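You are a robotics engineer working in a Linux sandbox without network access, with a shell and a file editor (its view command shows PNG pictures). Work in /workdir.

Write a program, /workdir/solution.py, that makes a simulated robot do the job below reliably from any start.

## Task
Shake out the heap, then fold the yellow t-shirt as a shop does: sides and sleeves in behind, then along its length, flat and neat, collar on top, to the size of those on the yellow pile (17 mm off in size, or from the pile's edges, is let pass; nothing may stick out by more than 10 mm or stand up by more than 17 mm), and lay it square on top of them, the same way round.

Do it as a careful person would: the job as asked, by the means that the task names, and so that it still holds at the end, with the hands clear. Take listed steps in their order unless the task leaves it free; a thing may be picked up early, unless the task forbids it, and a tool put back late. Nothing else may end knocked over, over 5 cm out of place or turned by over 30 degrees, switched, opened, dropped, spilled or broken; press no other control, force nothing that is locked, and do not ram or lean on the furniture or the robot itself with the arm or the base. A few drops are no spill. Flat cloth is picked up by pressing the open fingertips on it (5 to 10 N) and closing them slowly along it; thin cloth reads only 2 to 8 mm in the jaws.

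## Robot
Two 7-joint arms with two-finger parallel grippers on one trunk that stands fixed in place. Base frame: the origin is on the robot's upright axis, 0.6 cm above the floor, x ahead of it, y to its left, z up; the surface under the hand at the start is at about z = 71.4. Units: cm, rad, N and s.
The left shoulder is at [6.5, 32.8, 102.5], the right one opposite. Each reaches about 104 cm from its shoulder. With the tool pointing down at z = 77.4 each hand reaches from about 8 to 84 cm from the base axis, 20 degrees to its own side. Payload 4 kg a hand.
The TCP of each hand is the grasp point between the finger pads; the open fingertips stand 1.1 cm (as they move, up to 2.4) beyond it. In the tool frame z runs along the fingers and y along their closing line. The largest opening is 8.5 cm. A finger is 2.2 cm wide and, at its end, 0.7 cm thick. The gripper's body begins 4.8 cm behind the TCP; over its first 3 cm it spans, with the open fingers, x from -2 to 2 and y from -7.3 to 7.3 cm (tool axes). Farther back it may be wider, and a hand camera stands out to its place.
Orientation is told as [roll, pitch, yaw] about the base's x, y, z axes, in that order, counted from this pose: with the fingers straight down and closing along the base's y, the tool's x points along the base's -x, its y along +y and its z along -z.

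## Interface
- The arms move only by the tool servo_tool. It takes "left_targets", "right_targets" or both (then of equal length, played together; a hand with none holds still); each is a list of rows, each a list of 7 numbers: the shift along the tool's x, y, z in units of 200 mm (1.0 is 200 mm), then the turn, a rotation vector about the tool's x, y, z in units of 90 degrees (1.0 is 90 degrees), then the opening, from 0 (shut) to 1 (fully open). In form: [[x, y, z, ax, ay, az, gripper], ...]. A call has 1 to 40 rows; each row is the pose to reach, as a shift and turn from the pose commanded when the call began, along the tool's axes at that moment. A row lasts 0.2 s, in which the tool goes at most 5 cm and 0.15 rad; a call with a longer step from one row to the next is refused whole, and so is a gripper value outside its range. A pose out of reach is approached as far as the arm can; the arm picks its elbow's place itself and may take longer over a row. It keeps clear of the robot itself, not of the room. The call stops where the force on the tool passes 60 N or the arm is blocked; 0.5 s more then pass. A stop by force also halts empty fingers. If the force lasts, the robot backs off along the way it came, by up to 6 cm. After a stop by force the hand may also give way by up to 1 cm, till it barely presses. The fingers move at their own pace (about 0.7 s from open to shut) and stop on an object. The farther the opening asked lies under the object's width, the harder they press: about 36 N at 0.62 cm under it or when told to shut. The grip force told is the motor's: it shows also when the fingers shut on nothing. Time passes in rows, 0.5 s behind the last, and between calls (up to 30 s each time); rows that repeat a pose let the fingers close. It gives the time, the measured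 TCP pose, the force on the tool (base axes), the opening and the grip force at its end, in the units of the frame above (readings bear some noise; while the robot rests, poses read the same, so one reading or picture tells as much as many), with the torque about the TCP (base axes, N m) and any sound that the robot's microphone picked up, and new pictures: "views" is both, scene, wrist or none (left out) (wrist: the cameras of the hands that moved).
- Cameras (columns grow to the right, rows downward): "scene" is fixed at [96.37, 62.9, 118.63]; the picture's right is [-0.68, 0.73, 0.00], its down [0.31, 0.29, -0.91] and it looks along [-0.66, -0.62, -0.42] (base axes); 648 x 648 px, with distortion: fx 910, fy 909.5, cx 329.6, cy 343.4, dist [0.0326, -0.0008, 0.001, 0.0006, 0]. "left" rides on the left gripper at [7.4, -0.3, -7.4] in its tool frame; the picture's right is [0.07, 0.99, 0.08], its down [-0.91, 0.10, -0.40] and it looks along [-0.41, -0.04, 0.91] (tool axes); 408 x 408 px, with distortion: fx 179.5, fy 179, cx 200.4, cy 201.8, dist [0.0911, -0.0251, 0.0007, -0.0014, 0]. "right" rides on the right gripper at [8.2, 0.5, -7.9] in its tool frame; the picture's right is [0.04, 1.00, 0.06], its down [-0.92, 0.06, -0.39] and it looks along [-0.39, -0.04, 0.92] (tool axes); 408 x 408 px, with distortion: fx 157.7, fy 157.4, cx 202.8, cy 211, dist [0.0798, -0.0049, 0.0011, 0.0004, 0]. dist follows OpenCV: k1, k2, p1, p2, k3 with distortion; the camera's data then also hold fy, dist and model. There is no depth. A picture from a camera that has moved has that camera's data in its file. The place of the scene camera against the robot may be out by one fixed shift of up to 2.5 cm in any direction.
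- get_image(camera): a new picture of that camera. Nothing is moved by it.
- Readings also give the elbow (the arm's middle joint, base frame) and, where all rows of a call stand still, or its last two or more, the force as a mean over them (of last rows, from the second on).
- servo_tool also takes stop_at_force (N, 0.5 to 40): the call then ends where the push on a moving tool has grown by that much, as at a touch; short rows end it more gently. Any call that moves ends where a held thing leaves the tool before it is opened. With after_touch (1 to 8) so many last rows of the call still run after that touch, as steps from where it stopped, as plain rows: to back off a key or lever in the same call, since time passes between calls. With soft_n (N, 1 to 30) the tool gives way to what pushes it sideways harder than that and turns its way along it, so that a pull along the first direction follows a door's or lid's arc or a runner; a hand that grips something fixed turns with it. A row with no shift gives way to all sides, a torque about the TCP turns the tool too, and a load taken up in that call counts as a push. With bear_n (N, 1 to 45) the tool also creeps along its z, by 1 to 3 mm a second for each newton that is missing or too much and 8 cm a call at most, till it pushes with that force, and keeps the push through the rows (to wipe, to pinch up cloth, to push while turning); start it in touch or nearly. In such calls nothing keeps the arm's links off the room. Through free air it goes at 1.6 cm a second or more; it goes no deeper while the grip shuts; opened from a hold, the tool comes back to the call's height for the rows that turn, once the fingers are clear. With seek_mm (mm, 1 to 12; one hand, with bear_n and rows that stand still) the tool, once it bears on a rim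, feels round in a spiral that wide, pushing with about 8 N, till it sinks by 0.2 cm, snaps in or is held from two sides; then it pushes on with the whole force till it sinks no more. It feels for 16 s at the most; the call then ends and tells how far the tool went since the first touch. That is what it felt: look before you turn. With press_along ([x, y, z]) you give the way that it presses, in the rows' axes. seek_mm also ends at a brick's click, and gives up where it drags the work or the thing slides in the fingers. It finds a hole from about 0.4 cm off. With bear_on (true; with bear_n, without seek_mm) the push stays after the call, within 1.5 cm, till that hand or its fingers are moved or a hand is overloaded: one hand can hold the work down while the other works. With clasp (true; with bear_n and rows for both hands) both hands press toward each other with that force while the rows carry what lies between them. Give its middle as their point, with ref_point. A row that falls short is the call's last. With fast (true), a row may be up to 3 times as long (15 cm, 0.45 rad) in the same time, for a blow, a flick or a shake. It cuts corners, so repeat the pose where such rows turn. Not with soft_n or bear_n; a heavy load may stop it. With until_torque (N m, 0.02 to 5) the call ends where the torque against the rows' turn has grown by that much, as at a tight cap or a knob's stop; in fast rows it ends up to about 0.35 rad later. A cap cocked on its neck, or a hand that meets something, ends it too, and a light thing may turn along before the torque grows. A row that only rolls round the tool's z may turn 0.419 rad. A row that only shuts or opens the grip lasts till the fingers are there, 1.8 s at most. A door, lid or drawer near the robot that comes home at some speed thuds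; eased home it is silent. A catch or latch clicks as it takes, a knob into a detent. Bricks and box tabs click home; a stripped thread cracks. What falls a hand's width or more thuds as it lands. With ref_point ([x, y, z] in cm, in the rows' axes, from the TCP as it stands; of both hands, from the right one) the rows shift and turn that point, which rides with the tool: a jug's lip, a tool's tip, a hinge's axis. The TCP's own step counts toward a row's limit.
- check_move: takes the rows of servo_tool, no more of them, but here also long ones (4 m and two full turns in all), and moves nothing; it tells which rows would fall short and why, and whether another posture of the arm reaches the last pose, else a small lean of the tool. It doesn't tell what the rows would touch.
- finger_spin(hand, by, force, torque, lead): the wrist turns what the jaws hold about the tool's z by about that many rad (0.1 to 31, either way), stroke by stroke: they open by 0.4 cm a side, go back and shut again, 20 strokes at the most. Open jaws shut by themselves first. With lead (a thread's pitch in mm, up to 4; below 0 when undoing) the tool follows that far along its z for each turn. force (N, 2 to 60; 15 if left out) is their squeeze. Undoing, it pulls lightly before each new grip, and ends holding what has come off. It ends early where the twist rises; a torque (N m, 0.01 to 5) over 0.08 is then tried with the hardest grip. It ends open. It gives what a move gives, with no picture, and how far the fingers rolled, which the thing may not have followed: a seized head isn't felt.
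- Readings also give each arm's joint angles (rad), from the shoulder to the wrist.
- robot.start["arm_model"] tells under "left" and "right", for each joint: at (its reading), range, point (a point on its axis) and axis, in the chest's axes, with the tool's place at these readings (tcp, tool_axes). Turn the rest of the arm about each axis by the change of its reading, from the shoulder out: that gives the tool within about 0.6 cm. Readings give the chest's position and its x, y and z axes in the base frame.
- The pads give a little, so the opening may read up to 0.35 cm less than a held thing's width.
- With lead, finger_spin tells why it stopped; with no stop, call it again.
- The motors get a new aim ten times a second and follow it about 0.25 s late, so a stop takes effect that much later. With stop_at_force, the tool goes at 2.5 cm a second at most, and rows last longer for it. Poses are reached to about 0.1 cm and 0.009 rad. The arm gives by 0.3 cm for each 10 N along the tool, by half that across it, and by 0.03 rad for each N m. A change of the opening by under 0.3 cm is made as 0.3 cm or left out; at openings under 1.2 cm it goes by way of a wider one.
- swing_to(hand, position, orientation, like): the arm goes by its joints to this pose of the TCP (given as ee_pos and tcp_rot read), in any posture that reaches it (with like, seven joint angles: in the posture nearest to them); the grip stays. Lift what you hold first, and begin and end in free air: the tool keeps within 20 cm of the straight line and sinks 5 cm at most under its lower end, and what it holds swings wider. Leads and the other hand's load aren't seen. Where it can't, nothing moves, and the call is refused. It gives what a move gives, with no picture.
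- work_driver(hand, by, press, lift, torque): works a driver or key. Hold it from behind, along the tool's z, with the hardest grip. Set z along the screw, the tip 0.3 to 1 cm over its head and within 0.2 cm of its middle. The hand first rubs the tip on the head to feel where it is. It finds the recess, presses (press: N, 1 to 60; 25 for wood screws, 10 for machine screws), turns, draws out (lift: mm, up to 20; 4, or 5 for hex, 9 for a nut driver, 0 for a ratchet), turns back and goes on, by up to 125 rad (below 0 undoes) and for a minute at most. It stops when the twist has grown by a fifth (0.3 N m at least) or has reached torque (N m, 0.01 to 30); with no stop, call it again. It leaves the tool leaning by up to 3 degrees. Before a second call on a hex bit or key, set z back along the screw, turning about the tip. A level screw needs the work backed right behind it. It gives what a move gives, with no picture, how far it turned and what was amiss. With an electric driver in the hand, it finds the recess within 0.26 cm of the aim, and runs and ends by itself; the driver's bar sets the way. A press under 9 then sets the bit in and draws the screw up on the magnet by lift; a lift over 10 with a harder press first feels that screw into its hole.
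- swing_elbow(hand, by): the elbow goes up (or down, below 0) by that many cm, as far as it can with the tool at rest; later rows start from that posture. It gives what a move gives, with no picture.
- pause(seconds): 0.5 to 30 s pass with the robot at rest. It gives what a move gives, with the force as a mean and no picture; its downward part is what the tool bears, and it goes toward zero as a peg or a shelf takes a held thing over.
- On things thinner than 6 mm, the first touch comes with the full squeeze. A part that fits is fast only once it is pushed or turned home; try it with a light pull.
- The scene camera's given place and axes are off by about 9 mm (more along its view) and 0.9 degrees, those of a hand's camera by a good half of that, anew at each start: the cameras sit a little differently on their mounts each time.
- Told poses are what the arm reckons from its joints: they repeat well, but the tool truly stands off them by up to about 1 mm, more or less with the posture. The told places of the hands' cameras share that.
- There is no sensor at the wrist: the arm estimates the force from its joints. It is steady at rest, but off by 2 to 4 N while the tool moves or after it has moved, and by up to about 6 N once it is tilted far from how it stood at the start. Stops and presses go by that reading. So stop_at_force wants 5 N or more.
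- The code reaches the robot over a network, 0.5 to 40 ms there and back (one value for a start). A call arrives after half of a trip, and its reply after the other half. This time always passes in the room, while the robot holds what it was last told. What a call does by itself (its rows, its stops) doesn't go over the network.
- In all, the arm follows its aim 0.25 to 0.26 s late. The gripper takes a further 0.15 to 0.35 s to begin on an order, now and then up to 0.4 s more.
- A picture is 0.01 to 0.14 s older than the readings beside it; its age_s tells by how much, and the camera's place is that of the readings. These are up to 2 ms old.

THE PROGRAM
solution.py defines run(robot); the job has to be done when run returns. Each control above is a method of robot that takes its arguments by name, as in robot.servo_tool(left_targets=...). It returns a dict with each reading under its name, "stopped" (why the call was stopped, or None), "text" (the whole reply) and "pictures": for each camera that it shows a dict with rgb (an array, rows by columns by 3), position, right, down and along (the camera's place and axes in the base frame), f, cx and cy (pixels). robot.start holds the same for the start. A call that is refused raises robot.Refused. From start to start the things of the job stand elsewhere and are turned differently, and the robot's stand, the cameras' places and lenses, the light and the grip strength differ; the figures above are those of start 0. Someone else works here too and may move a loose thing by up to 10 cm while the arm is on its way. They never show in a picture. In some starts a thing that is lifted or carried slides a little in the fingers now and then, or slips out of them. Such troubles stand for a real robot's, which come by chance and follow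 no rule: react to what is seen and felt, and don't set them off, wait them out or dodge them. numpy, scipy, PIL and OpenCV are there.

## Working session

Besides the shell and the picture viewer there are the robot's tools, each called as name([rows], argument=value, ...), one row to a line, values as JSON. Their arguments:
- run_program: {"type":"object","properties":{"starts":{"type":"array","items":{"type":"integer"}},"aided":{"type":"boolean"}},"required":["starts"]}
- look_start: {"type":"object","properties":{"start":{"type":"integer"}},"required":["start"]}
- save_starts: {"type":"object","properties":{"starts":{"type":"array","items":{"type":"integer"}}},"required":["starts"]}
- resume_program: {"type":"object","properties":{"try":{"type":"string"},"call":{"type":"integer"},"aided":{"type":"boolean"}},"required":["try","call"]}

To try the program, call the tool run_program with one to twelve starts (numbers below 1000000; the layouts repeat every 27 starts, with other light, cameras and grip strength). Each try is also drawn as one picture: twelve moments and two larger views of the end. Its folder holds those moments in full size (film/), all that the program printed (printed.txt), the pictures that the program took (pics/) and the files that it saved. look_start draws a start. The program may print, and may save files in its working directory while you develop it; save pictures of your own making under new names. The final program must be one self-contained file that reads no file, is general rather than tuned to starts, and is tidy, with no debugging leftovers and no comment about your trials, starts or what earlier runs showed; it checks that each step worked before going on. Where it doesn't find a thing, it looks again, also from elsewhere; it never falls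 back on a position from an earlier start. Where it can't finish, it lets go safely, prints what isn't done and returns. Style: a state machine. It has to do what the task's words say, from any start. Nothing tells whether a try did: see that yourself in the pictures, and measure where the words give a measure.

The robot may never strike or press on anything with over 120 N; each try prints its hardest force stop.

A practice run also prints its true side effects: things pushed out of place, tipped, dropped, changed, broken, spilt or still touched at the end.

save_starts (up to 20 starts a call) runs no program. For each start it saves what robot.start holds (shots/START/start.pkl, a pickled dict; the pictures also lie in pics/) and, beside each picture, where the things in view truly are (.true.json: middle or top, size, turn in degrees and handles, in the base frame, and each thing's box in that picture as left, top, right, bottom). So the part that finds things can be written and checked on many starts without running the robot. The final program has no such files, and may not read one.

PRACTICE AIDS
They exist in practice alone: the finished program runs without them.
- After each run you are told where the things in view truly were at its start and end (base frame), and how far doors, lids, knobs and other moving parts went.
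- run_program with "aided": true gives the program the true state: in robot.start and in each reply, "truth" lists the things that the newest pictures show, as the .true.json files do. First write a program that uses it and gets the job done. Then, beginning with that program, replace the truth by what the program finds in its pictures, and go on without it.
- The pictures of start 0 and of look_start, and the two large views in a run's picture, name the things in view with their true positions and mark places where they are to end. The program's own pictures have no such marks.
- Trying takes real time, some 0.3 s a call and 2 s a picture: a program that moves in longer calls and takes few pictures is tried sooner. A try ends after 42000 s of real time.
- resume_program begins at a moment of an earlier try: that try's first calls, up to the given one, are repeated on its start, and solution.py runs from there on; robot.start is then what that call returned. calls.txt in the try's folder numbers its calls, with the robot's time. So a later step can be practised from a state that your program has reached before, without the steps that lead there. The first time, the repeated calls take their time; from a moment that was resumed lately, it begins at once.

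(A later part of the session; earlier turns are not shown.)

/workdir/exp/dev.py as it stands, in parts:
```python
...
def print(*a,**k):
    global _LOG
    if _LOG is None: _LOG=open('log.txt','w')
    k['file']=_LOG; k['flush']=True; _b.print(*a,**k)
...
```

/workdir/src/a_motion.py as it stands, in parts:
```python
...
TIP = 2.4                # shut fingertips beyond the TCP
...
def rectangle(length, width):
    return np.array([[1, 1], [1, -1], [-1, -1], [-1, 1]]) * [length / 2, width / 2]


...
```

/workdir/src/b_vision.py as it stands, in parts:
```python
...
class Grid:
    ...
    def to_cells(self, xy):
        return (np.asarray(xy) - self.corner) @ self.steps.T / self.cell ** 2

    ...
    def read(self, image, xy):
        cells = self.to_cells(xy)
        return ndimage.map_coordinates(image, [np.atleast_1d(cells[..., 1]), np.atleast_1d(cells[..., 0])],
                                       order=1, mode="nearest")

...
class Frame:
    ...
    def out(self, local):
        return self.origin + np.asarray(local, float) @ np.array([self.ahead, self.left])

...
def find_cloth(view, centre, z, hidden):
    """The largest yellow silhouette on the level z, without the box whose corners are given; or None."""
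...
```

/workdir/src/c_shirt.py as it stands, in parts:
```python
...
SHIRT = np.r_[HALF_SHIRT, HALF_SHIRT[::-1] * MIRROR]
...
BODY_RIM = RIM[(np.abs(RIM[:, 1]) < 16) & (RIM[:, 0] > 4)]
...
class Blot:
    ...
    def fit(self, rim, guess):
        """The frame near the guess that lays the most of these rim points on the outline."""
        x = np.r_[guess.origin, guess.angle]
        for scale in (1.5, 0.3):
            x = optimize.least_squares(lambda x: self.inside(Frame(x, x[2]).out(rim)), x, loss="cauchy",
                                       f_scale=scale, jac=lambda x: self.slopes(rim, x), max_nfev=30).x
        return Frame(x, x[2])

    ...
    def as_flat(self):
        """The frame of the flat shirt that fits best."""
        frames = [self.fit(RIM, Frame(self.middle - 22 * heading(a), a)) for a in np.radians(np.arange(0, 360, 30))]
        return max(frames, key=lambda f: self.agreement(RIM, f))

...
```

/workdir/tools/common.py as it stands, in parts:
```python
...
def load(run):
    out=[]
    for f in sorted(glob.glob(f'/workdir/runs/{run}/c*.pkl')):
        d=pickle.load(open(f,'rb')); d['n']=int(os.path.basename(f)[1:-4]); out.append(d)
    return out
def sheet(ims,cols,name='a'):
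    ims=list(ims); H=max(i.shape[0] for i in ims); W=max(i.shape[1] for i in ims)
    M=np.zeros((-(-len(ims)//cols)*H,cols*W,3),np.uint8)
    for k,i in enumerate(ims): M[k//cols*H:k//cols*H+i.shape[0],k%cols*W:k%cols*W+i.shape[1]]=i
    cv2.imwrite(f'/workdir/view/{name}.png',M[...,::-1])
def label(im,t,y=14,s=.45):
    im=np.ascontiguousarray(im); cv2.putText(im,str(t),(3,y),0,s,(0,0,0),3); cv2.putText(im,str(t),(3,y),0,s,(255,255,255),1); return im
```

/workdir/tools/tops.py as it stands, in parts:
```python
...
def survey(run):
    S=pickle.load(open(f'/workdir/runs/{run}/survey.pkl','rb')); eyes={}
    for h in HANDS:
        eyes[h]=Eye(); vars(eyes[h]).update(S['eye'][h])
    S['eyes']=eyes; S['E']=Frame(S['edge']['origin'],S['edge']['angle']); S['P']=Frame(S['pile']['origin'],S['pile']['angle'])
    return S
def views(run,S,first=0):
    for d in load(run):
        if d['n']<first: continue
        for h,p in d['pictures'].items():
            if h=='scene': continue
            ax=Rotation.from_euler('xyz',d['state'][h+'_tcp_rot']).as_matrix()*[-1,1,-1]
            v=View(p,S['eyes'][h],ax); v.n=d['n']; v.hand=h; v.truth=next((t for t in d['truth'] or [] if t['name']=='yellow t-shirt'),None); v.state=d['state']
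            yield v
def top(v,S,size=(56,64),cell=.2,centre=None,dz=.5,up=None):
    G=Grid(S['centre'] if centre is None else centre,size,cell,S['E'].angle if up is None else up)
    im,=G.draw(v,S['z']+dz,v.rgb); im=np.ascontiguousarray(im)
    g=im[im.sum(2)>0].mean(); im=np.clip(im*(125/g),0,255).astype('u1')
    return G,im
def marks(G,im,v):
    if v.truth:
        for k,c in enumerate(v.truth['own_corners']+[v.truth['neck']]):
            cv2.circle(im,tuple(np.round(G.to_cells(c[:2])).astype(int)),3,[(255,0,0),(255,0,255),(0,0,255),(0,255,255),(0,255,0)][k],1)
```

View /workdir/view/a.png

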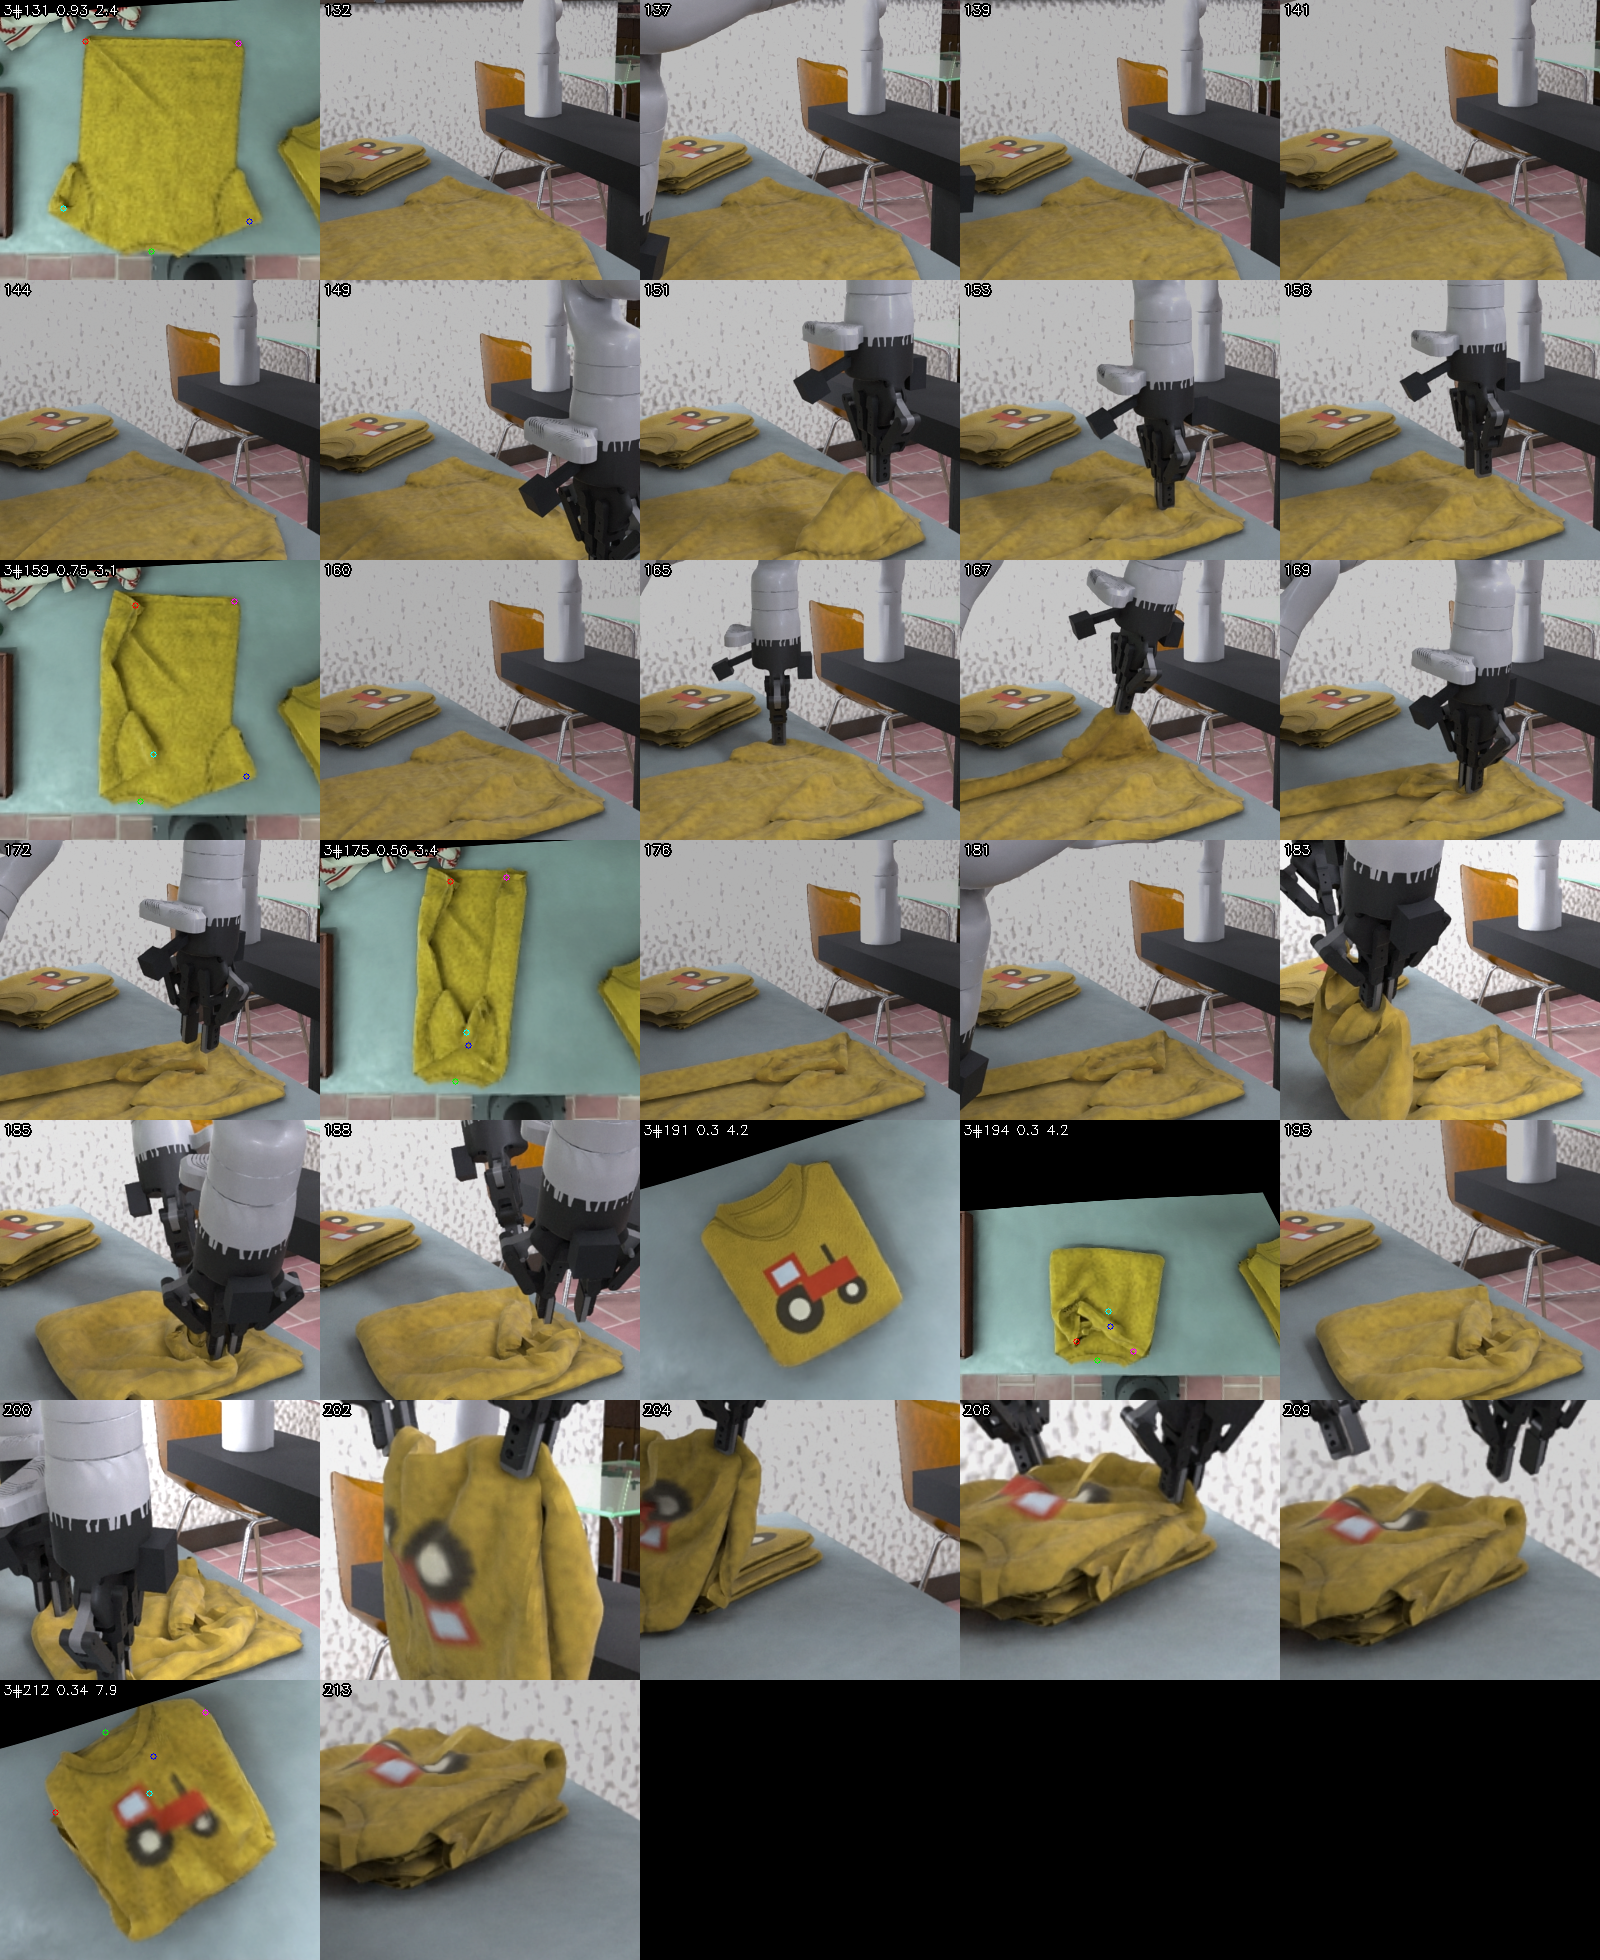

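View /workdir/start0/pics/000_scene.png

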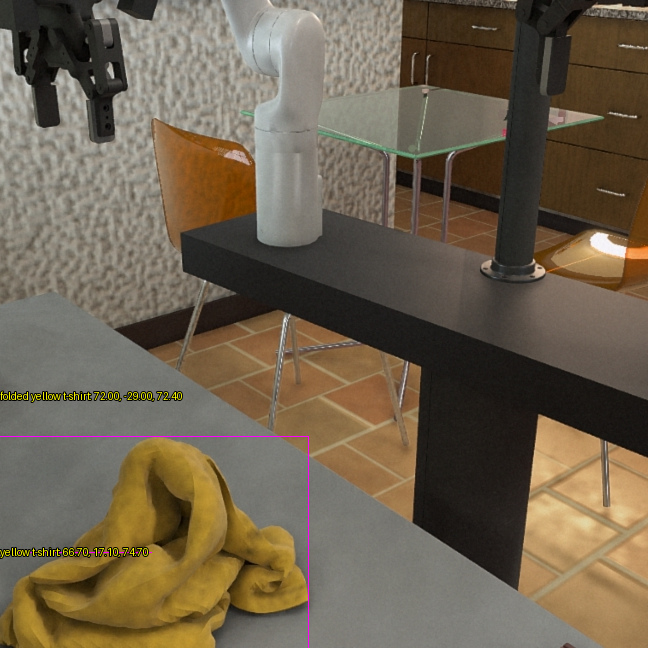

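```bash
cd /workdir && cat tools/common.py; for s in 2 3 26; do echo == $s; grep -n "^centre" runs/013_start$s/log.txt | cut -c1-200; awk '/STATE fold_side/{p=1} p' runs/013_start$s/log.txt | grep -A1 -E "^PLAN|bear_n|^STATE" | grep -v -E "^--|fast|get_image" | sed -E 's/t=[0-9.]+ real=[0-9]+//; s/array//g; s/ +/ /g' | cut -c1-330; done; head -c 1500 runs/013_start3/calls.txt
```

```text
import pickle,glob,sys,os,numpy as np,cv2,time
np.set_printoptions(precision=2,suppress=True,linewidth=170)
for f in sorted(glob.glob('/workdir/src/[a-y]_*.py')): exec(compile(open(f).read(),f,'exec'))
def load(run):
    out=[]
    for f in sorted(glob.glob(f'/workdir/runs/{run}/c*.pkl')):
        d=pickle.load(open(f,'rb')); d['n']=int(os.path.basename(f)[1:-4]); out.append(d)
    return out
def sheet(ims,cols,name='a'):
    ims=list(ims); H=max(i.shape[0] for i in ims); W=max(i.shape[1] for i in ims)
    M=np.zeros((-(-len(ims)//cols)*H,cols*W,3),np.uint8)
    for k,i in enumerate(ims): M[k//cols*H:k//cols*H+i.shape[0],k%cols*W:k%cols*W+i.shape[1]]=i
    cv2.imwrite(f'/workdir/view/{name}.png',M[...,::-1])
def label(im,t,y=14,s=.45):
    im=np.ascontiguousarray(im); cv2.putText(im,str(t),(3,y),0,s,(0,0,0),3); cv2.putText(im,str(t),(3,y),0,s,(255,255,255),1); return im
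== 2
65:centre [57.71 36.55] [23.04 -6.71] z 72.84308892490675 pile [71.8   5.36] 22.659640871353457 76.40786253302265 place [43.   -8.71] 0.0
STATE fold_side 132
PLAN 0.30 0 ('left', ([72.88, 53.4 , 72.74, -0.24, 0. , -0. , 3.5 ]), ([74.74, 43.74, 73.96, 0.8 , 0. , 0. , 0. ]))
 #135 servo_tool l5 {'bear_n': 7} | l [72.8, 53.65, 75.42] F[-2.4, 1.3, 7.6] o=3.56
 #136 servo_tool l3 | l [72.94, 53.56, 75.53] F[-2.0, 0.1, 8.6] o=0.32
PLAN 0.10 0 ('left', ([40.37, 52.7 , 72.71, 0.37, 0. , 0. , 3.8 ]), ([47.7 , 27.76, 73.96, 0.19, 0. , 0. , 0. ]))
 #147 servo_tool l5 {'bear_n': 7} | l [40.31, 52.73, 75.31] F[-1.8, 0.6, 6.0] o=3.84
 #148 servo_tool l3 | l [40.41, 52.71, 75.43] F[-0.7, 0.8, 8.2] o=0.24
STATE fold_side 160
PLAN 0.51 26 ('left', ([81.18, 24.88, 72.96, 0.8 , 0.14, 0.14, 3.5 ]), ([77.84, 33.37, 73.96, -0.25, 0. , 0. , 0. ])) ('right', ([53.05, 7.65, 72.71, 0.09, 0. , 0. , 3.8 ]), ([46.12, 33.14, 75.11, 0.46, -0. , 0.7 , 0. ]))
 #163 servo_tool l5 r5 {'bear_n': 7} | l [80.85, 24.49, 75.51] F[-1.3, 0.0, 6.6] o=3.52 | r [53.0, 7.77, 75.25] F[-2.7, -3.3, 7.5] o=3.88
 #164 servo_tool l3 r3 | l [80.97, 24.62, 75.65] F[-1.9, 2.3, 7.6] o=0.28 | r [53.09, 7.89, 75.46] F[-2.9, -1.3, 6.1] o=0.28
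STATE fold_length 176
STRIP 44.31152909356882 18.401370683636753
PLAN 1.75 26 ('right', ([80.37, 31.06, 73.8 , 0.82, 0.59, 0.74, 4.2 ]), ([44.97, 22.1 , 75.42, 2.92, -0.12, 0.48, 0. ])) ('left', ([75.78, 45.42, 73.13, 2.65, 0.19, -0.18, 4.2 ]), ([42.09, 33.52, 75.42, 1.08, 0.12, -0.48, 0. ]))
 #179 servo_tool r5 l5 {'bear_n': 7} | l [75.43, 45.88, 75.55] F[-1.6, 1.4, 6.9] o=4.28 | r [79.1, 29.35, 75.22] F[-3.8, 1.4, 3.5] o=4.28
 #180 servo_tool r3 l3 | l [75.53, 45.59, 75.79] F[-0.9, -1.2, 10.6] o=0.44 | r [79.07, 29.61, 75.39] F[-4.8, 4.2, 4.5] o=0.16
STATE recover 184
== 3
65:centre [64.85 19.76] [23.12 -3.03] z 72.66374926478123 pile [ 61.   -15.36] 30.991268202430543 76.52511813694443 place [43.   -3.03] 0.0
STATE fold_side 132
PLAN 0.33 0 ('left', ([83.85, 33.93, 72.84, -0.57, 0.21, -0.13, 3.5 ]), ([82.62, 25.97, 74.04, 0.48, 0.15, -0.01, 0. ]))
 #135 servo_tool l5 {'bear_n': 7} | l [83.45, 34.22, 75.32] F[-0.4, 3.3, 4.8] o=3.53
 #136 servo_tool l3 | l [83.47, 34.0, 75.41] F[-0.7, 1.3, 6.8] o=0.27
PLAN 0.14 0 ('left', ([51.67, 41.06, 72.53, 0.02, 0. , 0. , 3.8 ]), ([50.95, 22.04, 73.79, -0.11, 0. , -0. , 0. ]))
 #147 servo_tool l5 {'bear_n': 7} | l [51.63, 41.13, 75.1] F[0.2, 1.8, 7.3] o=3.88
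 #148 servo_tool l3 | l [51.73, 41.08, 75.26] F[0.1, -0.6, 7.8] o=0.15
STATE fold_side 160
PLAN 0.63 26 ('right', ([84.66, 5.18, 73.1 , 0.7 , 0.38, 0.32, 3.5 ]), ([84.08, 13.28, 74.69, -0.87, 0.52, 0.31, 0. ])) ('left', ([50.55, 1.4 , 72.53, -0.43, 0. , 0. , 3.8 ]), ([52.88, 21.88, 73.94, 0.27, 0.05, -0.08, 0. ]))
 #163 servo_tool r5 l5 {'bear_n': 7} | l [50.39, 1.36, 75.31] F[0.0, 2.4, 7.0] o=3.84 | r [83.99, 4.4, 75.36] F[-2.2, -1.9, 6.0] o=3.57
 #164 servo_tool r5 l5 | l [51.18, 2.93, 75.45] F[-0.5, 0.5, 8.0] o=0.3 | r [83.07, 5.64, 75.47] F[2.0, -2.7, 5.6] o=0.23
STATE fold_length 176
STRIP 43.72300851380494 19.515397988403855
PLAN 1.13 26 ('right', ([85.56, 11.47, 73.32, 0.46, 0.51, 0.33, 4.2 ]), ([48.42, 15.64, 75.19, 2.55, 0.05, 0.46, 0. ])) ('left', ([83.69, 27.53, 73.06, -0.85, 0.18, -0.31, 4.2 ]), ([52.52, 28.01, 74.9 , -1.95, -0.14, -0.43, 0. ]))
 #179 servo_tool r5 l5 {'bear_n': 7} | l [83.24, 28.28, 75.48] F[-0.1, 3.4, 6.0] o=4.22 | r [84.41, 10.84, 75.29] F[-1.3, -0.5, 7.0] o=4.26
 #180 servo_tool r5 l5 | l [81.64, 26.77, 75.65] F[0.2, 0.8, 6.7] o=0.65 | r [83.7, 12.54, 75.57] F[0.0, -2.2, 6.9] o=0.34
STATE stack 188
PLAN 0.47 26 ('left', ([65.25, 31.99, 72.75, -0.8 , -0.1 , -0.09, 5.2 ]), ([ 50.58, -12.89, 78.74, -1.34, 0.05, -0.41, 0. ])) ('right', ([64.47, 12.74, 72.87, 0.77, -0.02, 0.17, 5.2 ]), ([ 58.98, -26.02, 78.77, 2.43, -0.2 , 0.31, 0. ]))
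 #198 servo_tool l5 r5 {'bear_n': 7} | l [65.55, 32.28, 75.29] F[0.4, 1.8, 4.2] o=5.21 | r [64.44, 12.42, 75.21] F[-0.8, -1.1, 7.4] o=5.28
 #199 servo_tool l5 r5 | l [63.83, 30.54, 75.7] F[2.7, 2.6, 8.4] o=0.76 | r [62.99, 14.3, 75.73] F[1.6, -2.3, 10.2] o=0.72
STATE check 209
== 26
65:centre [64.11 17.51] [22.85  3.28] z 71.48249869242017 pile [ 67.05 -17.21] 35.02326574526986 75.01820634194753 place [43.    0.28] 0.0
STATE fold_side 193
PLAN 2.26 26 ('right', ([80.4 , 30.76, 72.32, 0.59, 0.79, 0.53, 3.5 ]), ([81.81, 22.73, 73.82, -0.46, 0.6 , 0.44, 0. ])) ('left', ([47.61, 34.47, 71.35, 0.44, 0. , 0. , 3.8 ]), ([49.59, 14.98, 73.38, -0.31, 0.27, -0.37, 0. ]))
 #196 servo_tool r5 l5 {'bear_n': 7} | l [47.56, 34.5, 74.12] F[0.2, 0.4, 7.2] o=3.78 | r [78.19, 29.37, 73.91] F[-3.3, -0.1, 3.1] o=3.39
 #197 servo_tool r3 l3 | l [47.67, 34.4, 74.26] F[0.6, -0.8, 9.1] o=0.23 | r [78.18, 29.44, 73.94] F[-2.2, 0.7, 6.4] o=0.35
STATE fold_side 209
PLAN 0.68 26 ('right', ([84.59, 1.97, 71.87, 0.6 , 0.37, 0.25, 3.5 ]), ([83.04, 11.46, 73.55, -0.45, 0.48, 0.27, 0. ])) ('left', ([51.24, -5.31, 71.62, -0.29, 0.24, -0.07, 3.8 ]), ([50.55, 13.77, 73.02, 0.43, 0.14, -0.24, 0. ]))
 #212 servo_tool r5 l5 {'bear_n': 7} | l [50.85, -5.23, 74.22] F[0.9, 1.8, 7.3] o=3.82 | r [83.91, 1.42, 74.29] F[-1.6, 0.3, 2.5] o=3.35
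 #213 servo_tool r3 l3 | l [51.04, -5.11, 74.4] F[1.5, 3.2, 10.1] o=0.43 | r [83.87, 1.41, 74.32] F[-2.1, 0.0, 3.7] o=0.2
STATE fold_length 225
STRIP 43.63246820999319 18.22734882952423
PLAN 1.38 26 ('right', ([84.25, 8.31, 72.14, 0.77, 0.38, 0.47, 4.2 ]), ([46.99, 10.27, 74.02, 2.34, 0.05, 0.46, 0. ])) ('left', ([82.92, 24.24, 71.77, -0.54, 0.18, -0.19, 4.2 ]), ([48.26, 22.86, 73.91, -1.27, -0.05, -0.46, 0. ]))
 #228 servo_tool r5 l5 {'bear_n': 7} | l [82.6, 24.72, 74.26] F[0.1, -0.3, 6.2] o=4.25 | r [83.27, 7.2, 74.43] F[-2.1, 0.1, 2.6] o=4.29
 #229 servo_tool r3 l3 | l [82.68, 24.41, 74.54] F[-0.4, -2.0, 9.4] o=0.35 | r [83.32, 7.21, 74.5] F[-1.7, 0.5, 2.8] o=0.2
STATE stack 237
PLAN 0.57 26 ('left', ([45.13, 23.83, 71.57, -2.11, 0.12, -0.07, 5.2 ]), ([69.46, -9.32, 77.71, -0.44, 0.12, -0.55, 0. ])) ('right', ([45.85, 10.15, 71.85, -0.8 , -0.08, 0.27, 5.2 ]), ([ 75.08, -18.24, 77.48, -1.74, -0.09, 0.5 , 0. ]))
 #247 servo_tool l5 r5 {'bear_n': 7} | l [44.78, 23.98, 74.04] F[0.8, 0.0, 5.0] o=5.26 | r [46.06, 9.46, 74.46] F[-2.3, 0.6, 4.7] o=5.19
 #248 servo_tool l3 r3 | l [44.93, 23.73, 74.27] F[2.6, -2.4, 9.6] o=0.62 | r [46.05, 9.54, 74.59] F[-1.7, 1.7, 4.0] o=0.74
STATE check 258
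1 8.6 s swing_to
2 15.9 s swing_to
3 17.0 s servo_tool
4 18.1 s pause
5 18.1 s get_image
6 20.1 s servo_tool
7 21.1 s pause
8 21.1 s get_image
9 24.1 s servo_tool
10 25.1 s pause
11 25.2 s get_image
12 27.5 s servo_tool
13 28.5 s pause
14 28.6 s get_image
15 30.5 s servo_tool
16 31.6 s pause
17 31.6 s get_image
18 35.5 s servo_tool
19 36.5 s pause
20 36.5 s get_image
21 38.4 s servo_tool
22 39.4 s pause
23 39.4 s get_image
24 43.6 s servo_tool
25 44.6 s pause
26 44.7 s get_image
27 47.0 s servo_tool
28 48.0 s pause
29 48.0 s get_image
30 50.1 s servo_tool
31 51.1 s pause
32 51.1 s get_image
33 55.7 s servo_tool
34 56.7 s pause
35 56.8 s get_image
36 58.7 s servo_tool
37 59.8 s pause
38 59.8 s get_image
39 63.1 s servo_tool
40 64.1 s pause
41 64.2 s get_image
42 67.0 s servo_tool
43 68.0 s pause
44 68.1 s get_image
45 70.3 s servo_tool
46 72.8 s servo_tool
47 75.4 s servo_tool
48 77.1 s servo_tool
49 79.2 s servo_tool
50 80.2 s pause
51 80.2 s get_image
52 80.3 s get_image
53 82.3 s servo_tool
54 83.8 s servo_tool
55 85.3 s servo_tool
56 88.6 s servo_tool
57 88.6 s get_image
58 91.3 s servo_tool
59 95.3 s servo_tool
60 98.9 s servo_tool
61 101.5 s servo_tool
62 102.6 s pause
63 102.6 s get_image
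64 103.8 s servo_tool
65 105.5 s servo_tool
66 107.0 s servo_tool
67 109.6 s servo_tool
68 109.6 s get_image
69 112.2 s servo_tool
70 114.4 s servo_tool
71 117.0 s servo_tool
72 119.8 s servo_tool
73 123.3 s servo_tool
74 125.6 s servo_tool
75 126.6 s pause
76 126.7 s get_image
77 128.
```

```bash
cd /workdir && python3 - <<'E'
import json,numpy as np
L=json.load(open('tools/layouts.json'))
for k in range(27):
    l=L[str(k)]; E=l['edge']; a=E[2]; ah=np.array([np.cos(a),np.sin(a)]); le=np.array([-ah[1],ah[0]])
    f=lambda p: np.round([(np.array(p[:2])-E[:2])@ah,(np.array(p[:2])-E[:2])@le],0)
    print(k,'edge',round(np.degrees(a)),'L',f((6.5,32.8)),'R',f((6.5,-32.8)),'heap',f(l['heap']),'tray',f(l['tray']),'pile',f(l['pile']),round(np.degrees(l['pile'][2]-a)))
E
```

```text
0 edge -5 L [-40.  11.] R [-34. -55.] heap [22. -0.] tray [17. 43.] pile [ 31. -46.] 4
1 edge 6 L [-33.  12.] R [-40. -53.] heap [26.  0.] tray [18. 31.] pile [ 29. -42.] 4
2 edge 12 L [-28.   0.] R [-42. -64.] heap [21. -0.] tray [18. 36.] pile [ 30. -40.] 11
3 edge 1 L [-35.  11.] R [-36. -55.] heap [21.  0.] tray [18. 40.] pile [ 19. -38.] 30
4 edge 6 L [-31.  13.] R [-38. -52.] heap [26.  0.] tray [19. 44.] pile [ 20. -31.] 29
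5 edge -37 L [-57.   7.] R [-17. -46.] heap [29.  0.] tray [17. 44.] pile [ 20. -33.] 32
6 edge 10 L [-34.  17.] R [-45. -47.] heap [20. -6.] tray [17. 43.] pile [ 18. -43.] -15
7 edge 9 L [-32.  16.] R [-42. -49.] heap [27.  3.] tray [17. 43.] pile [ 18. -44.] -2
8 edge 6 L [-34.  11.] R [-41. -55.] heap [19. -0.] tray [18. 40.] pile [ 22. -33.] -24
9 edge -3 L [-34.  16.] R [-31. -49.] heap [25.  0.] tray [17. 40.] pile [ 20. -40.] -10
10 edge 10 L [-31.  12.] R [-42. -52.] heap [27. -1.] tray [17. 43.] pile [ 20. -41.] 10
11 edge -2 L [-33.  20.] R [-31. -45.] heap [20.  0.] tray [18. 43.] pile [ 29. -32.] -2
12 edge 12 L [-31.   0.] R [-45. -64.] heap [22. -0.] tray [19. 34.] pile [ 28. -43.] -31
13 edge 1 L [-31.   4.] R [-32. -61.] heap [25. -2.] tray [17. 43.] pile [ 28. -36.] 30
14 edge 5 L [-34.  10.] R [-39. -56.] heap [24.  0.] tray [17. 39.] pile [ 24. -36.] -16
15 edge 14 L [-27.   2.] R [-43. -62.] heap [20. -0.] tray [17. 35.] pile [ 29. -40.] -18
16 edge -5 L [-37.  10.] R [-31. -55.] heap [23.  0.] tray [17. 27.] pile [ 20. -46.] -6
17 edge -1 L [-32.   6.] R [-31. -59.] heap [21. -1.] tray [17. 43.] pile [ 33. -39.] 14
18 edge 12 L [-28.   4.] R [-42. -60.] heap [22.  0.] tray [17. 34.] pile [ 21. -41.] 12
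19 edge -8 L [-41.  13.] R [-31. -52.] heap [23.  9.] tray [17. 43.] pile [ 22. -30.] -1
20 edge 15 L [-28.   4.] R [-45. -60.] heap [23.  0.] tray [18. 37.] pile [ 26. -40.] -23
21 edge 12 L [-30.  13.] R [-44. -51.] heap [26. -0.] tray [18. 46.] pile [ 29. -29.] -27
22 edge 0 L [-31.  17.] R [-31. -49.] heap [18.  2.] tray [17. 43.] pile [ 21. -35.] 6
23 edge -10 L [-42.   6.] R [-31. -59.] heap [14. -0.] tray [18. 28.] pile [ 16. -46.] 0
24 edge -9 L [-41.  11.] R [-31. -53.] heap [24.  6.] tray [17. 43.] pile [ 23. -34.] 30
25 edge -8 L [-42.  15.] R [-33. -50.] heap [20.  6.] tray [17. 43.] pile [ 23. -40.] -11
26 edge 2 L [-34.  21.] R [-37. -44.] heap [17.  0.] tray [17. 45.] pile [ 24. -32.] 33
```

```bash
cd /workdir && cat > tools/pinches.py <<'E'
exec(open('/workdir/tools/tops.py').read())
import re
want=sys.argv[2:] 
for f in sorted(glob.glob(f'/workdir/runs/{sys.argv[1]}*/log.txt'),key=lambda f:int(f.split('start')[1].split('/')[0])):
    run=f.split('/')[-2]; S=survey(run); C={}; st=None
    for l in open(f):
        if l.startswith('STATE'): st=l.split()[1]
        m=re.match(r'   #(\d+) ',l)
        if m: C[int(m[1])]=(st,'bear_n' in l,{h:(np.array(eval(p)),np.array(eval(F)),float(o)) for h,p,F,o in re.findall(r'\| (\w) (\[.*?\]) F(\[.*?\]) o=([-\d.]+)',l)})
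    for n,(st,bear,R) in C.items():
        p=f'/workdir/runs/{run}/c{n+2:03d}.pkl'
        if bear and os.path.exists(p) and (not want or st in want):
            s=pickle.load(open(p,'rb'))['state']; out=[]
            for h in R:
                H='left' if h=='l' else 'right'; ax=Rotation.from_euler('xyz',s[H+'_tcp_rot']).as_matrix()*[-1,1,-1]; g=R[h][2]
                db=5.69-np.sqrt(5.715**2-(g/2-.55)**2); T=R[h][0]+np.c_[rectangle(2.2,g+1.4),[TIP-db]*4]@ax.T; zz=T[:,2]-S['z']
                try: out.append('%s lean %.2f dF %4.1f z %5.2f %5.2f o %.2f>%s'%(h,np.arccos(-ax[2,2]),-(R[h][1]-C[n-1][2][h][1])@ax[:,2],*sorted([min(zz[0],zz[3]),min(zz[1],zz[2])]),C[n+1][2][h][2],next(('%.2f'%C[k][2][h][2] for k in range(n+3,n+5) if k in C and h in C[k][2]),'-')))
                except KeyError: pass
            print('%2s %3d %-12s'%(run.split('start')[1],n,st),' | '.join(out))
E
python3 tools/pinches.py 013 lift_by_hem fold_side fold_length stack; python3 - <<'E'
exec(open('/workdir/tools/tops.py').read())
for st in (2,3,26):
    run=f'013_start{st}'; S=survey(run)
    for v in list(views(run,S))[-6:]:
        if v.truth:
            c=np.array(v.truth['corners']); print(st,v.n,np.linalg.norm(np.diff(c[:3,:2],axis=0),axis=1),round(v.truth['top_z']-S['z'],1),round(v.truth['centre'][2]-S['z'],1))
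print(v.truth)
E
```

```text
 0 164 lift_by_hem  l lean 0.01 dF  5.1 z  0.16  0.18 o 0.25>0.25 | r lean 0.00 dF  6.5 z  0.20  0.21 o 0.36>0.32
 0 181 fold_side    l lean 0.35 dF  7.8 z  0.13  0.14 o 0.22>0.22
 0 193 fold_side    l lean 0.01 dF  7.5 z  0.11  0.14 o 0.00>-
 1 121 lift_by_hem  l lean 0.01 dF  6.0 z  0.21  0.25 o 0.16>0.16 | r lean 0.01 dF  6.4 z  0.20  0.22 o 0.23>0.23
 1 138 fold_side    l lean 0.15 dF  5.9 z  0.13  0.16 o 0.20>0.20
 1 150 fold_side    l lean 0.01 dF  1.9 z  0.15  0.19 o 0.13>0.07
 1 166 fold_side    r lean 0.55 dF  3.0 z  0.37  0.37 o 0.36>0.32
 1 178 fold_side    r lean 0.00 dF  4.2 z  0.30  0.32 o 0.00>-
 2 118 lift_by_hem  l lean 0.01 dF  6.8 z  0.20  0.24 o 0.28>0.28 | r lean 0.01 dF  4.9 z  0.13  0.18 o 0.28>0.24
 2 135 fold_side    l lean 0.00 dF  7.0 z  0.28  0.29 o 0.32>0.28
 2 147 fold_side    l lean 0.01 dF  5.4 z  0.19  0.22 o 0.24>0.24
 2 163 fold_side    l lean 0.21 dF  4.9 z  0.18  0.21 o 0.28>0.28 | r lean 0.00 dF  7.2 z  0.15  0.16 o 0.28>0.28
 2 179 fold_length  l lean 0.26 dF  6.8 z  0.11  0.51 o 0.44>0.40 | r lean 0.95 dF  4.6 z  0.04  0.38 o 0.16>0.08
 3 101 lift_by_hem  l lean 0.00 dF  4.5 z  0.17  0.18 o 0.34>0.30 | r lean 0.10 dF  8.2 z  0.17  0.18 o 0.27>0.27
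 3 118 lift_by_hem  l lean 0.00 dF  3.9 z  0.22  0.23 o 0.30>0.27 | r lean 0.30 dF  5.1 z  0.21  0.24 o 0.23>0.23
 3 135 fold_side    l lean 0.26 dF  2.6 z  0.15  0.17 o 0.27>0.27
 3 147 fold_side    l lean 0.01 dF  6.0 z  0.16  0.19 o 0.15>0.11
 3 163 fold_side    l lean 0.00 dF  5.5 z  0.38  0.38 o 0.30>0.30 | r lean 0.50 dF  6.9 z  0.13  0.19 o 0.23>0.23
 3 179 fold_length  l lean 0.36 dF  2.1 z  0.15  0.59 o 0.65>0.46 | r lean 0.61 dF  5.7 z  0.02  0.37 o 0.34>0.34
 3 198 stack        l lean 0.13 dF  2.1 z  0.16  1.04 o 0.76>0.72 | r lean 0.17 dF  7.0 z -0.00  0.86 o 0.72>0.68
 4 103 lift_by_hem  l lean 0.01 dF  5.3 z  0.22  0.23 o 0.27>0.24 | r lean 0.16 dF  3.6 z  0.27  0.31 o 0.31>0.27
 4 161 lift_by_hem  l lean 0.00 dF  6.3 z  0.24  0.24 o 0.24>0.24 | r lean 0.00 dF  3.9 z  0.19  0.21 o 0.24>0.24
 4 178 fold_side    l lean 0.15 dF  4.3 z  0.21  0.21 o 0.27>0.27
 4 190 fold_side    l lean 0.01 dF  5.6 z  0.13  0.14 o 0.00>-
 8  99 lift_by_hem  l lean 0.01 dF  4.3 z  0.25  0.31 o 0.28>0.28 | r lean 0.30 dF  5.7 z  0.31  0.32 o 0.16>0.00
 9 119 lift_by_hem  l lean 0.01 dF  6.6 z  0.24  0.27 o 0.27>0.20 | r lean 0.00 dF  6.6 z  0.22  0.22 o 0.27>0.27
 9 173 lift_by_hem  l lean 0.01 dF  7.3 z  0.24  0.26 o 0.44>0.00 | r lean 0.91 dF  6.2 z  0.28  0.30 o 0.36>0.27
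12 100 lift_by_hem  l lean 0.01 dF  7.7 z  0.19  0.20 o 0.28>0.28 | r lean 0.40 dF  5.5 z  0.09  0.10 o 0.28>0.28
12 117 lift_by_hem  l lean 0.10 dF  5.1 z  0.16  0.16 o 0.28>0.28 | r lean 0.95 dF  3.9 z  0.11  0.12 o 0.25>0.20
12 134 lift_by_hem  l lean 0.15 dF  3.6 z  0.37  0.38 o 0.00>0.00 | r lean 0.24 dF  7.6 z  0.23  0.29 o 0.28>0.28
12 212 lift_by_hem  l lean 0.00 dF  4.4 z  0.18  0.19 o 0.20>0.20 | r lean 0.01 dF  6.9 z  0.16  0.17 o 0.20>0.20
14 144 lift_by_hem  l lean 0.01 dF  6.5 z  0.19  0.20 o 0.28>0.28 | r lean 0.01 dF  4.3 z  0.23  0.23 o 0.28>0.28
14 161 fold_side    l lean 0.15 dF  6.4 z  0.12  0.13 o 0.24>0.24
14 173 fold_side    l lean 0.01 dF  4.7 z  0.19  0.20 o 0.00>-
20 124 lift_by_hem  l lean 0.01 dF  9.6 z  0.19  0.21 o 0.20>0.20 | r lean 0.00 dF  7.8 z  0.29  0.29 o 0.16>0.16
20 140 fold_side    l lean 0.00 dF  9.1 z  0.20  0.21 o 0.20>0.20
20 152 fold_side    l lean 0.00 dF  7.0 z  0.01  0.03 o 0.00>-
21  98 lift_by_hem  l lean 0.01 dF  9.2 z  0.18  0.21 o 0.27>0.27 | r lean 0.01 dF  7.8 z  0.18  0.23 o 0.23>0.23
21 114 fold_side    l lean 0.05 dF  7.5 z  0.17  0.18 o 0.23>0.20
21 126 fold_side    l lean 0.00 dF  9.4 z  0.02  0.02 o 0.16>0.00
26 162 lift_by_hem  l lean 0.01 dF  3.7 z  0.18  0.22 o 0.23>0.23 | r lean 0.00 dF  0.6 z  0.28  0.29 o 0.27>0.23
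26 179 lift_by_hem  l lean 0.25 dF  5.9 z  0.16  0.16 o 0.31>0.20 | r lean 0.25 dF  4.1 z  0.22  0.22 o 0.23>0.23
26 196 fold_side    l lean 0.01 dF -0.1 z  0.34  0.40 o 0.23>0.23 | r lean 0.95 dF  2.7 z  0.18  0.20 o 0.35>0.35
26 212 fold_side    l lean 0.25 dF  6.8 z  0.27  0.28 o 0.43>0.39 | r lean 0.45 dF  0.3 z  0.25  0.25 o 0.20>0.20
26 228 fold_length  l lean 0.27 dF  1.7 z  0.15  0.61 o 0.35>0.31 | r lean 0.60 dF  0.9 z  0.32  0.72 o 0.20>0.20
26 247 stack        l lean 0.14 dF  2.3 z  0.07  1.02 o 0.62>0.59 | r lean 0.29 dF  1.8 z  0.28  1.21 o 0.74>0.66
2 76 [10.03 33.05] 18.3 4.1
2 95 [17.32 39.45] 5.0 1.1
2 114 [33.91 35.07] 4.0 0.7
2 131 [35.42 30.83] 2.1 0.4
2 159 [34.87 24.28] 3.3 0.6
2 175 [41.48 17.63] 3.2 0.8
3 131 [35.8  30.91] 2.4 0.3
3 159 [35.47 23.91] 3.1 0.5
3 175 [19.21 41.56] 3.4 0.7
3 191 [21.41 19.6 ] 4.2 1.2
3 194 [21.41 19.6 ] 4.2 1.2
3 212 [18.97 19.85] 7.9 5.1
26 192 [35.52 31.26] 2.8 0.4
26 208 [35.31 24.  ] 3.8 0.7
26 224 [17.41 38.7 ] 3.8 0.8
26 240 [18.73 17.61] 4.7 1.4
26 243 [18.73 17.61] 4.7 1.4
26 261 [19.24 18.54] 8.8 5.8
{'name': 'yellow t-shirt', 'centre': [65.5, -17.9, 77.3], 'corners': [[64.2, -31.0, 77.3], [79.0, -18.7, 77.6], [67.7, -4.0, 77.6], [52.6, -16.1, 77.2]], 'top_z': 80.3, 'own_corners': [[71.9, -5.3, 77.5], [76.7, -18.3, 76.1], [70.3, -18.8, 76.5], [64.5, -15.8, 76.1]], 'lies_open': 0.29, 'neck': [71.8, -11.5, 79.3]}
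```

```bash
cd /workdir && python3 - <<'E'
exec(open('/workdir/tools/tops.py').read())
ims=[]
for st,n in ((0,177),(1,134),(2,131),(3,131),(4,174),(9,132),(14,157),(20,136),(21,110),(26,192)):
    run=f'013_start{st}'; S=survey(run); v=next(views(run,S,n-1))
    B=find_cloth(v,S['centre'],S['z']+.3,None); F=B.fit(BODY_RIM,B.as_flat())
    G,im=top(v,S,size=(27,60),cell=.08,centre=F.out((32,0)),up=F.angle+np.pi)
    cv2.polylines(im,[np.round(G.to_cells(F.out(SHIRT))).astype('i4')],True,(255,0,0),1); marks(G,im,v)
    ims.append(label(im,f'{st} top {v.truth["top_z"]-S["z"]:.1f}'))
sheet(ims,2)
E
grep -il -E "moved|someone" runs/01[23]*/printed.txt | head; cat runs/013_start3/printed.txt | cut -c1-600
```

```text
(no output)
```

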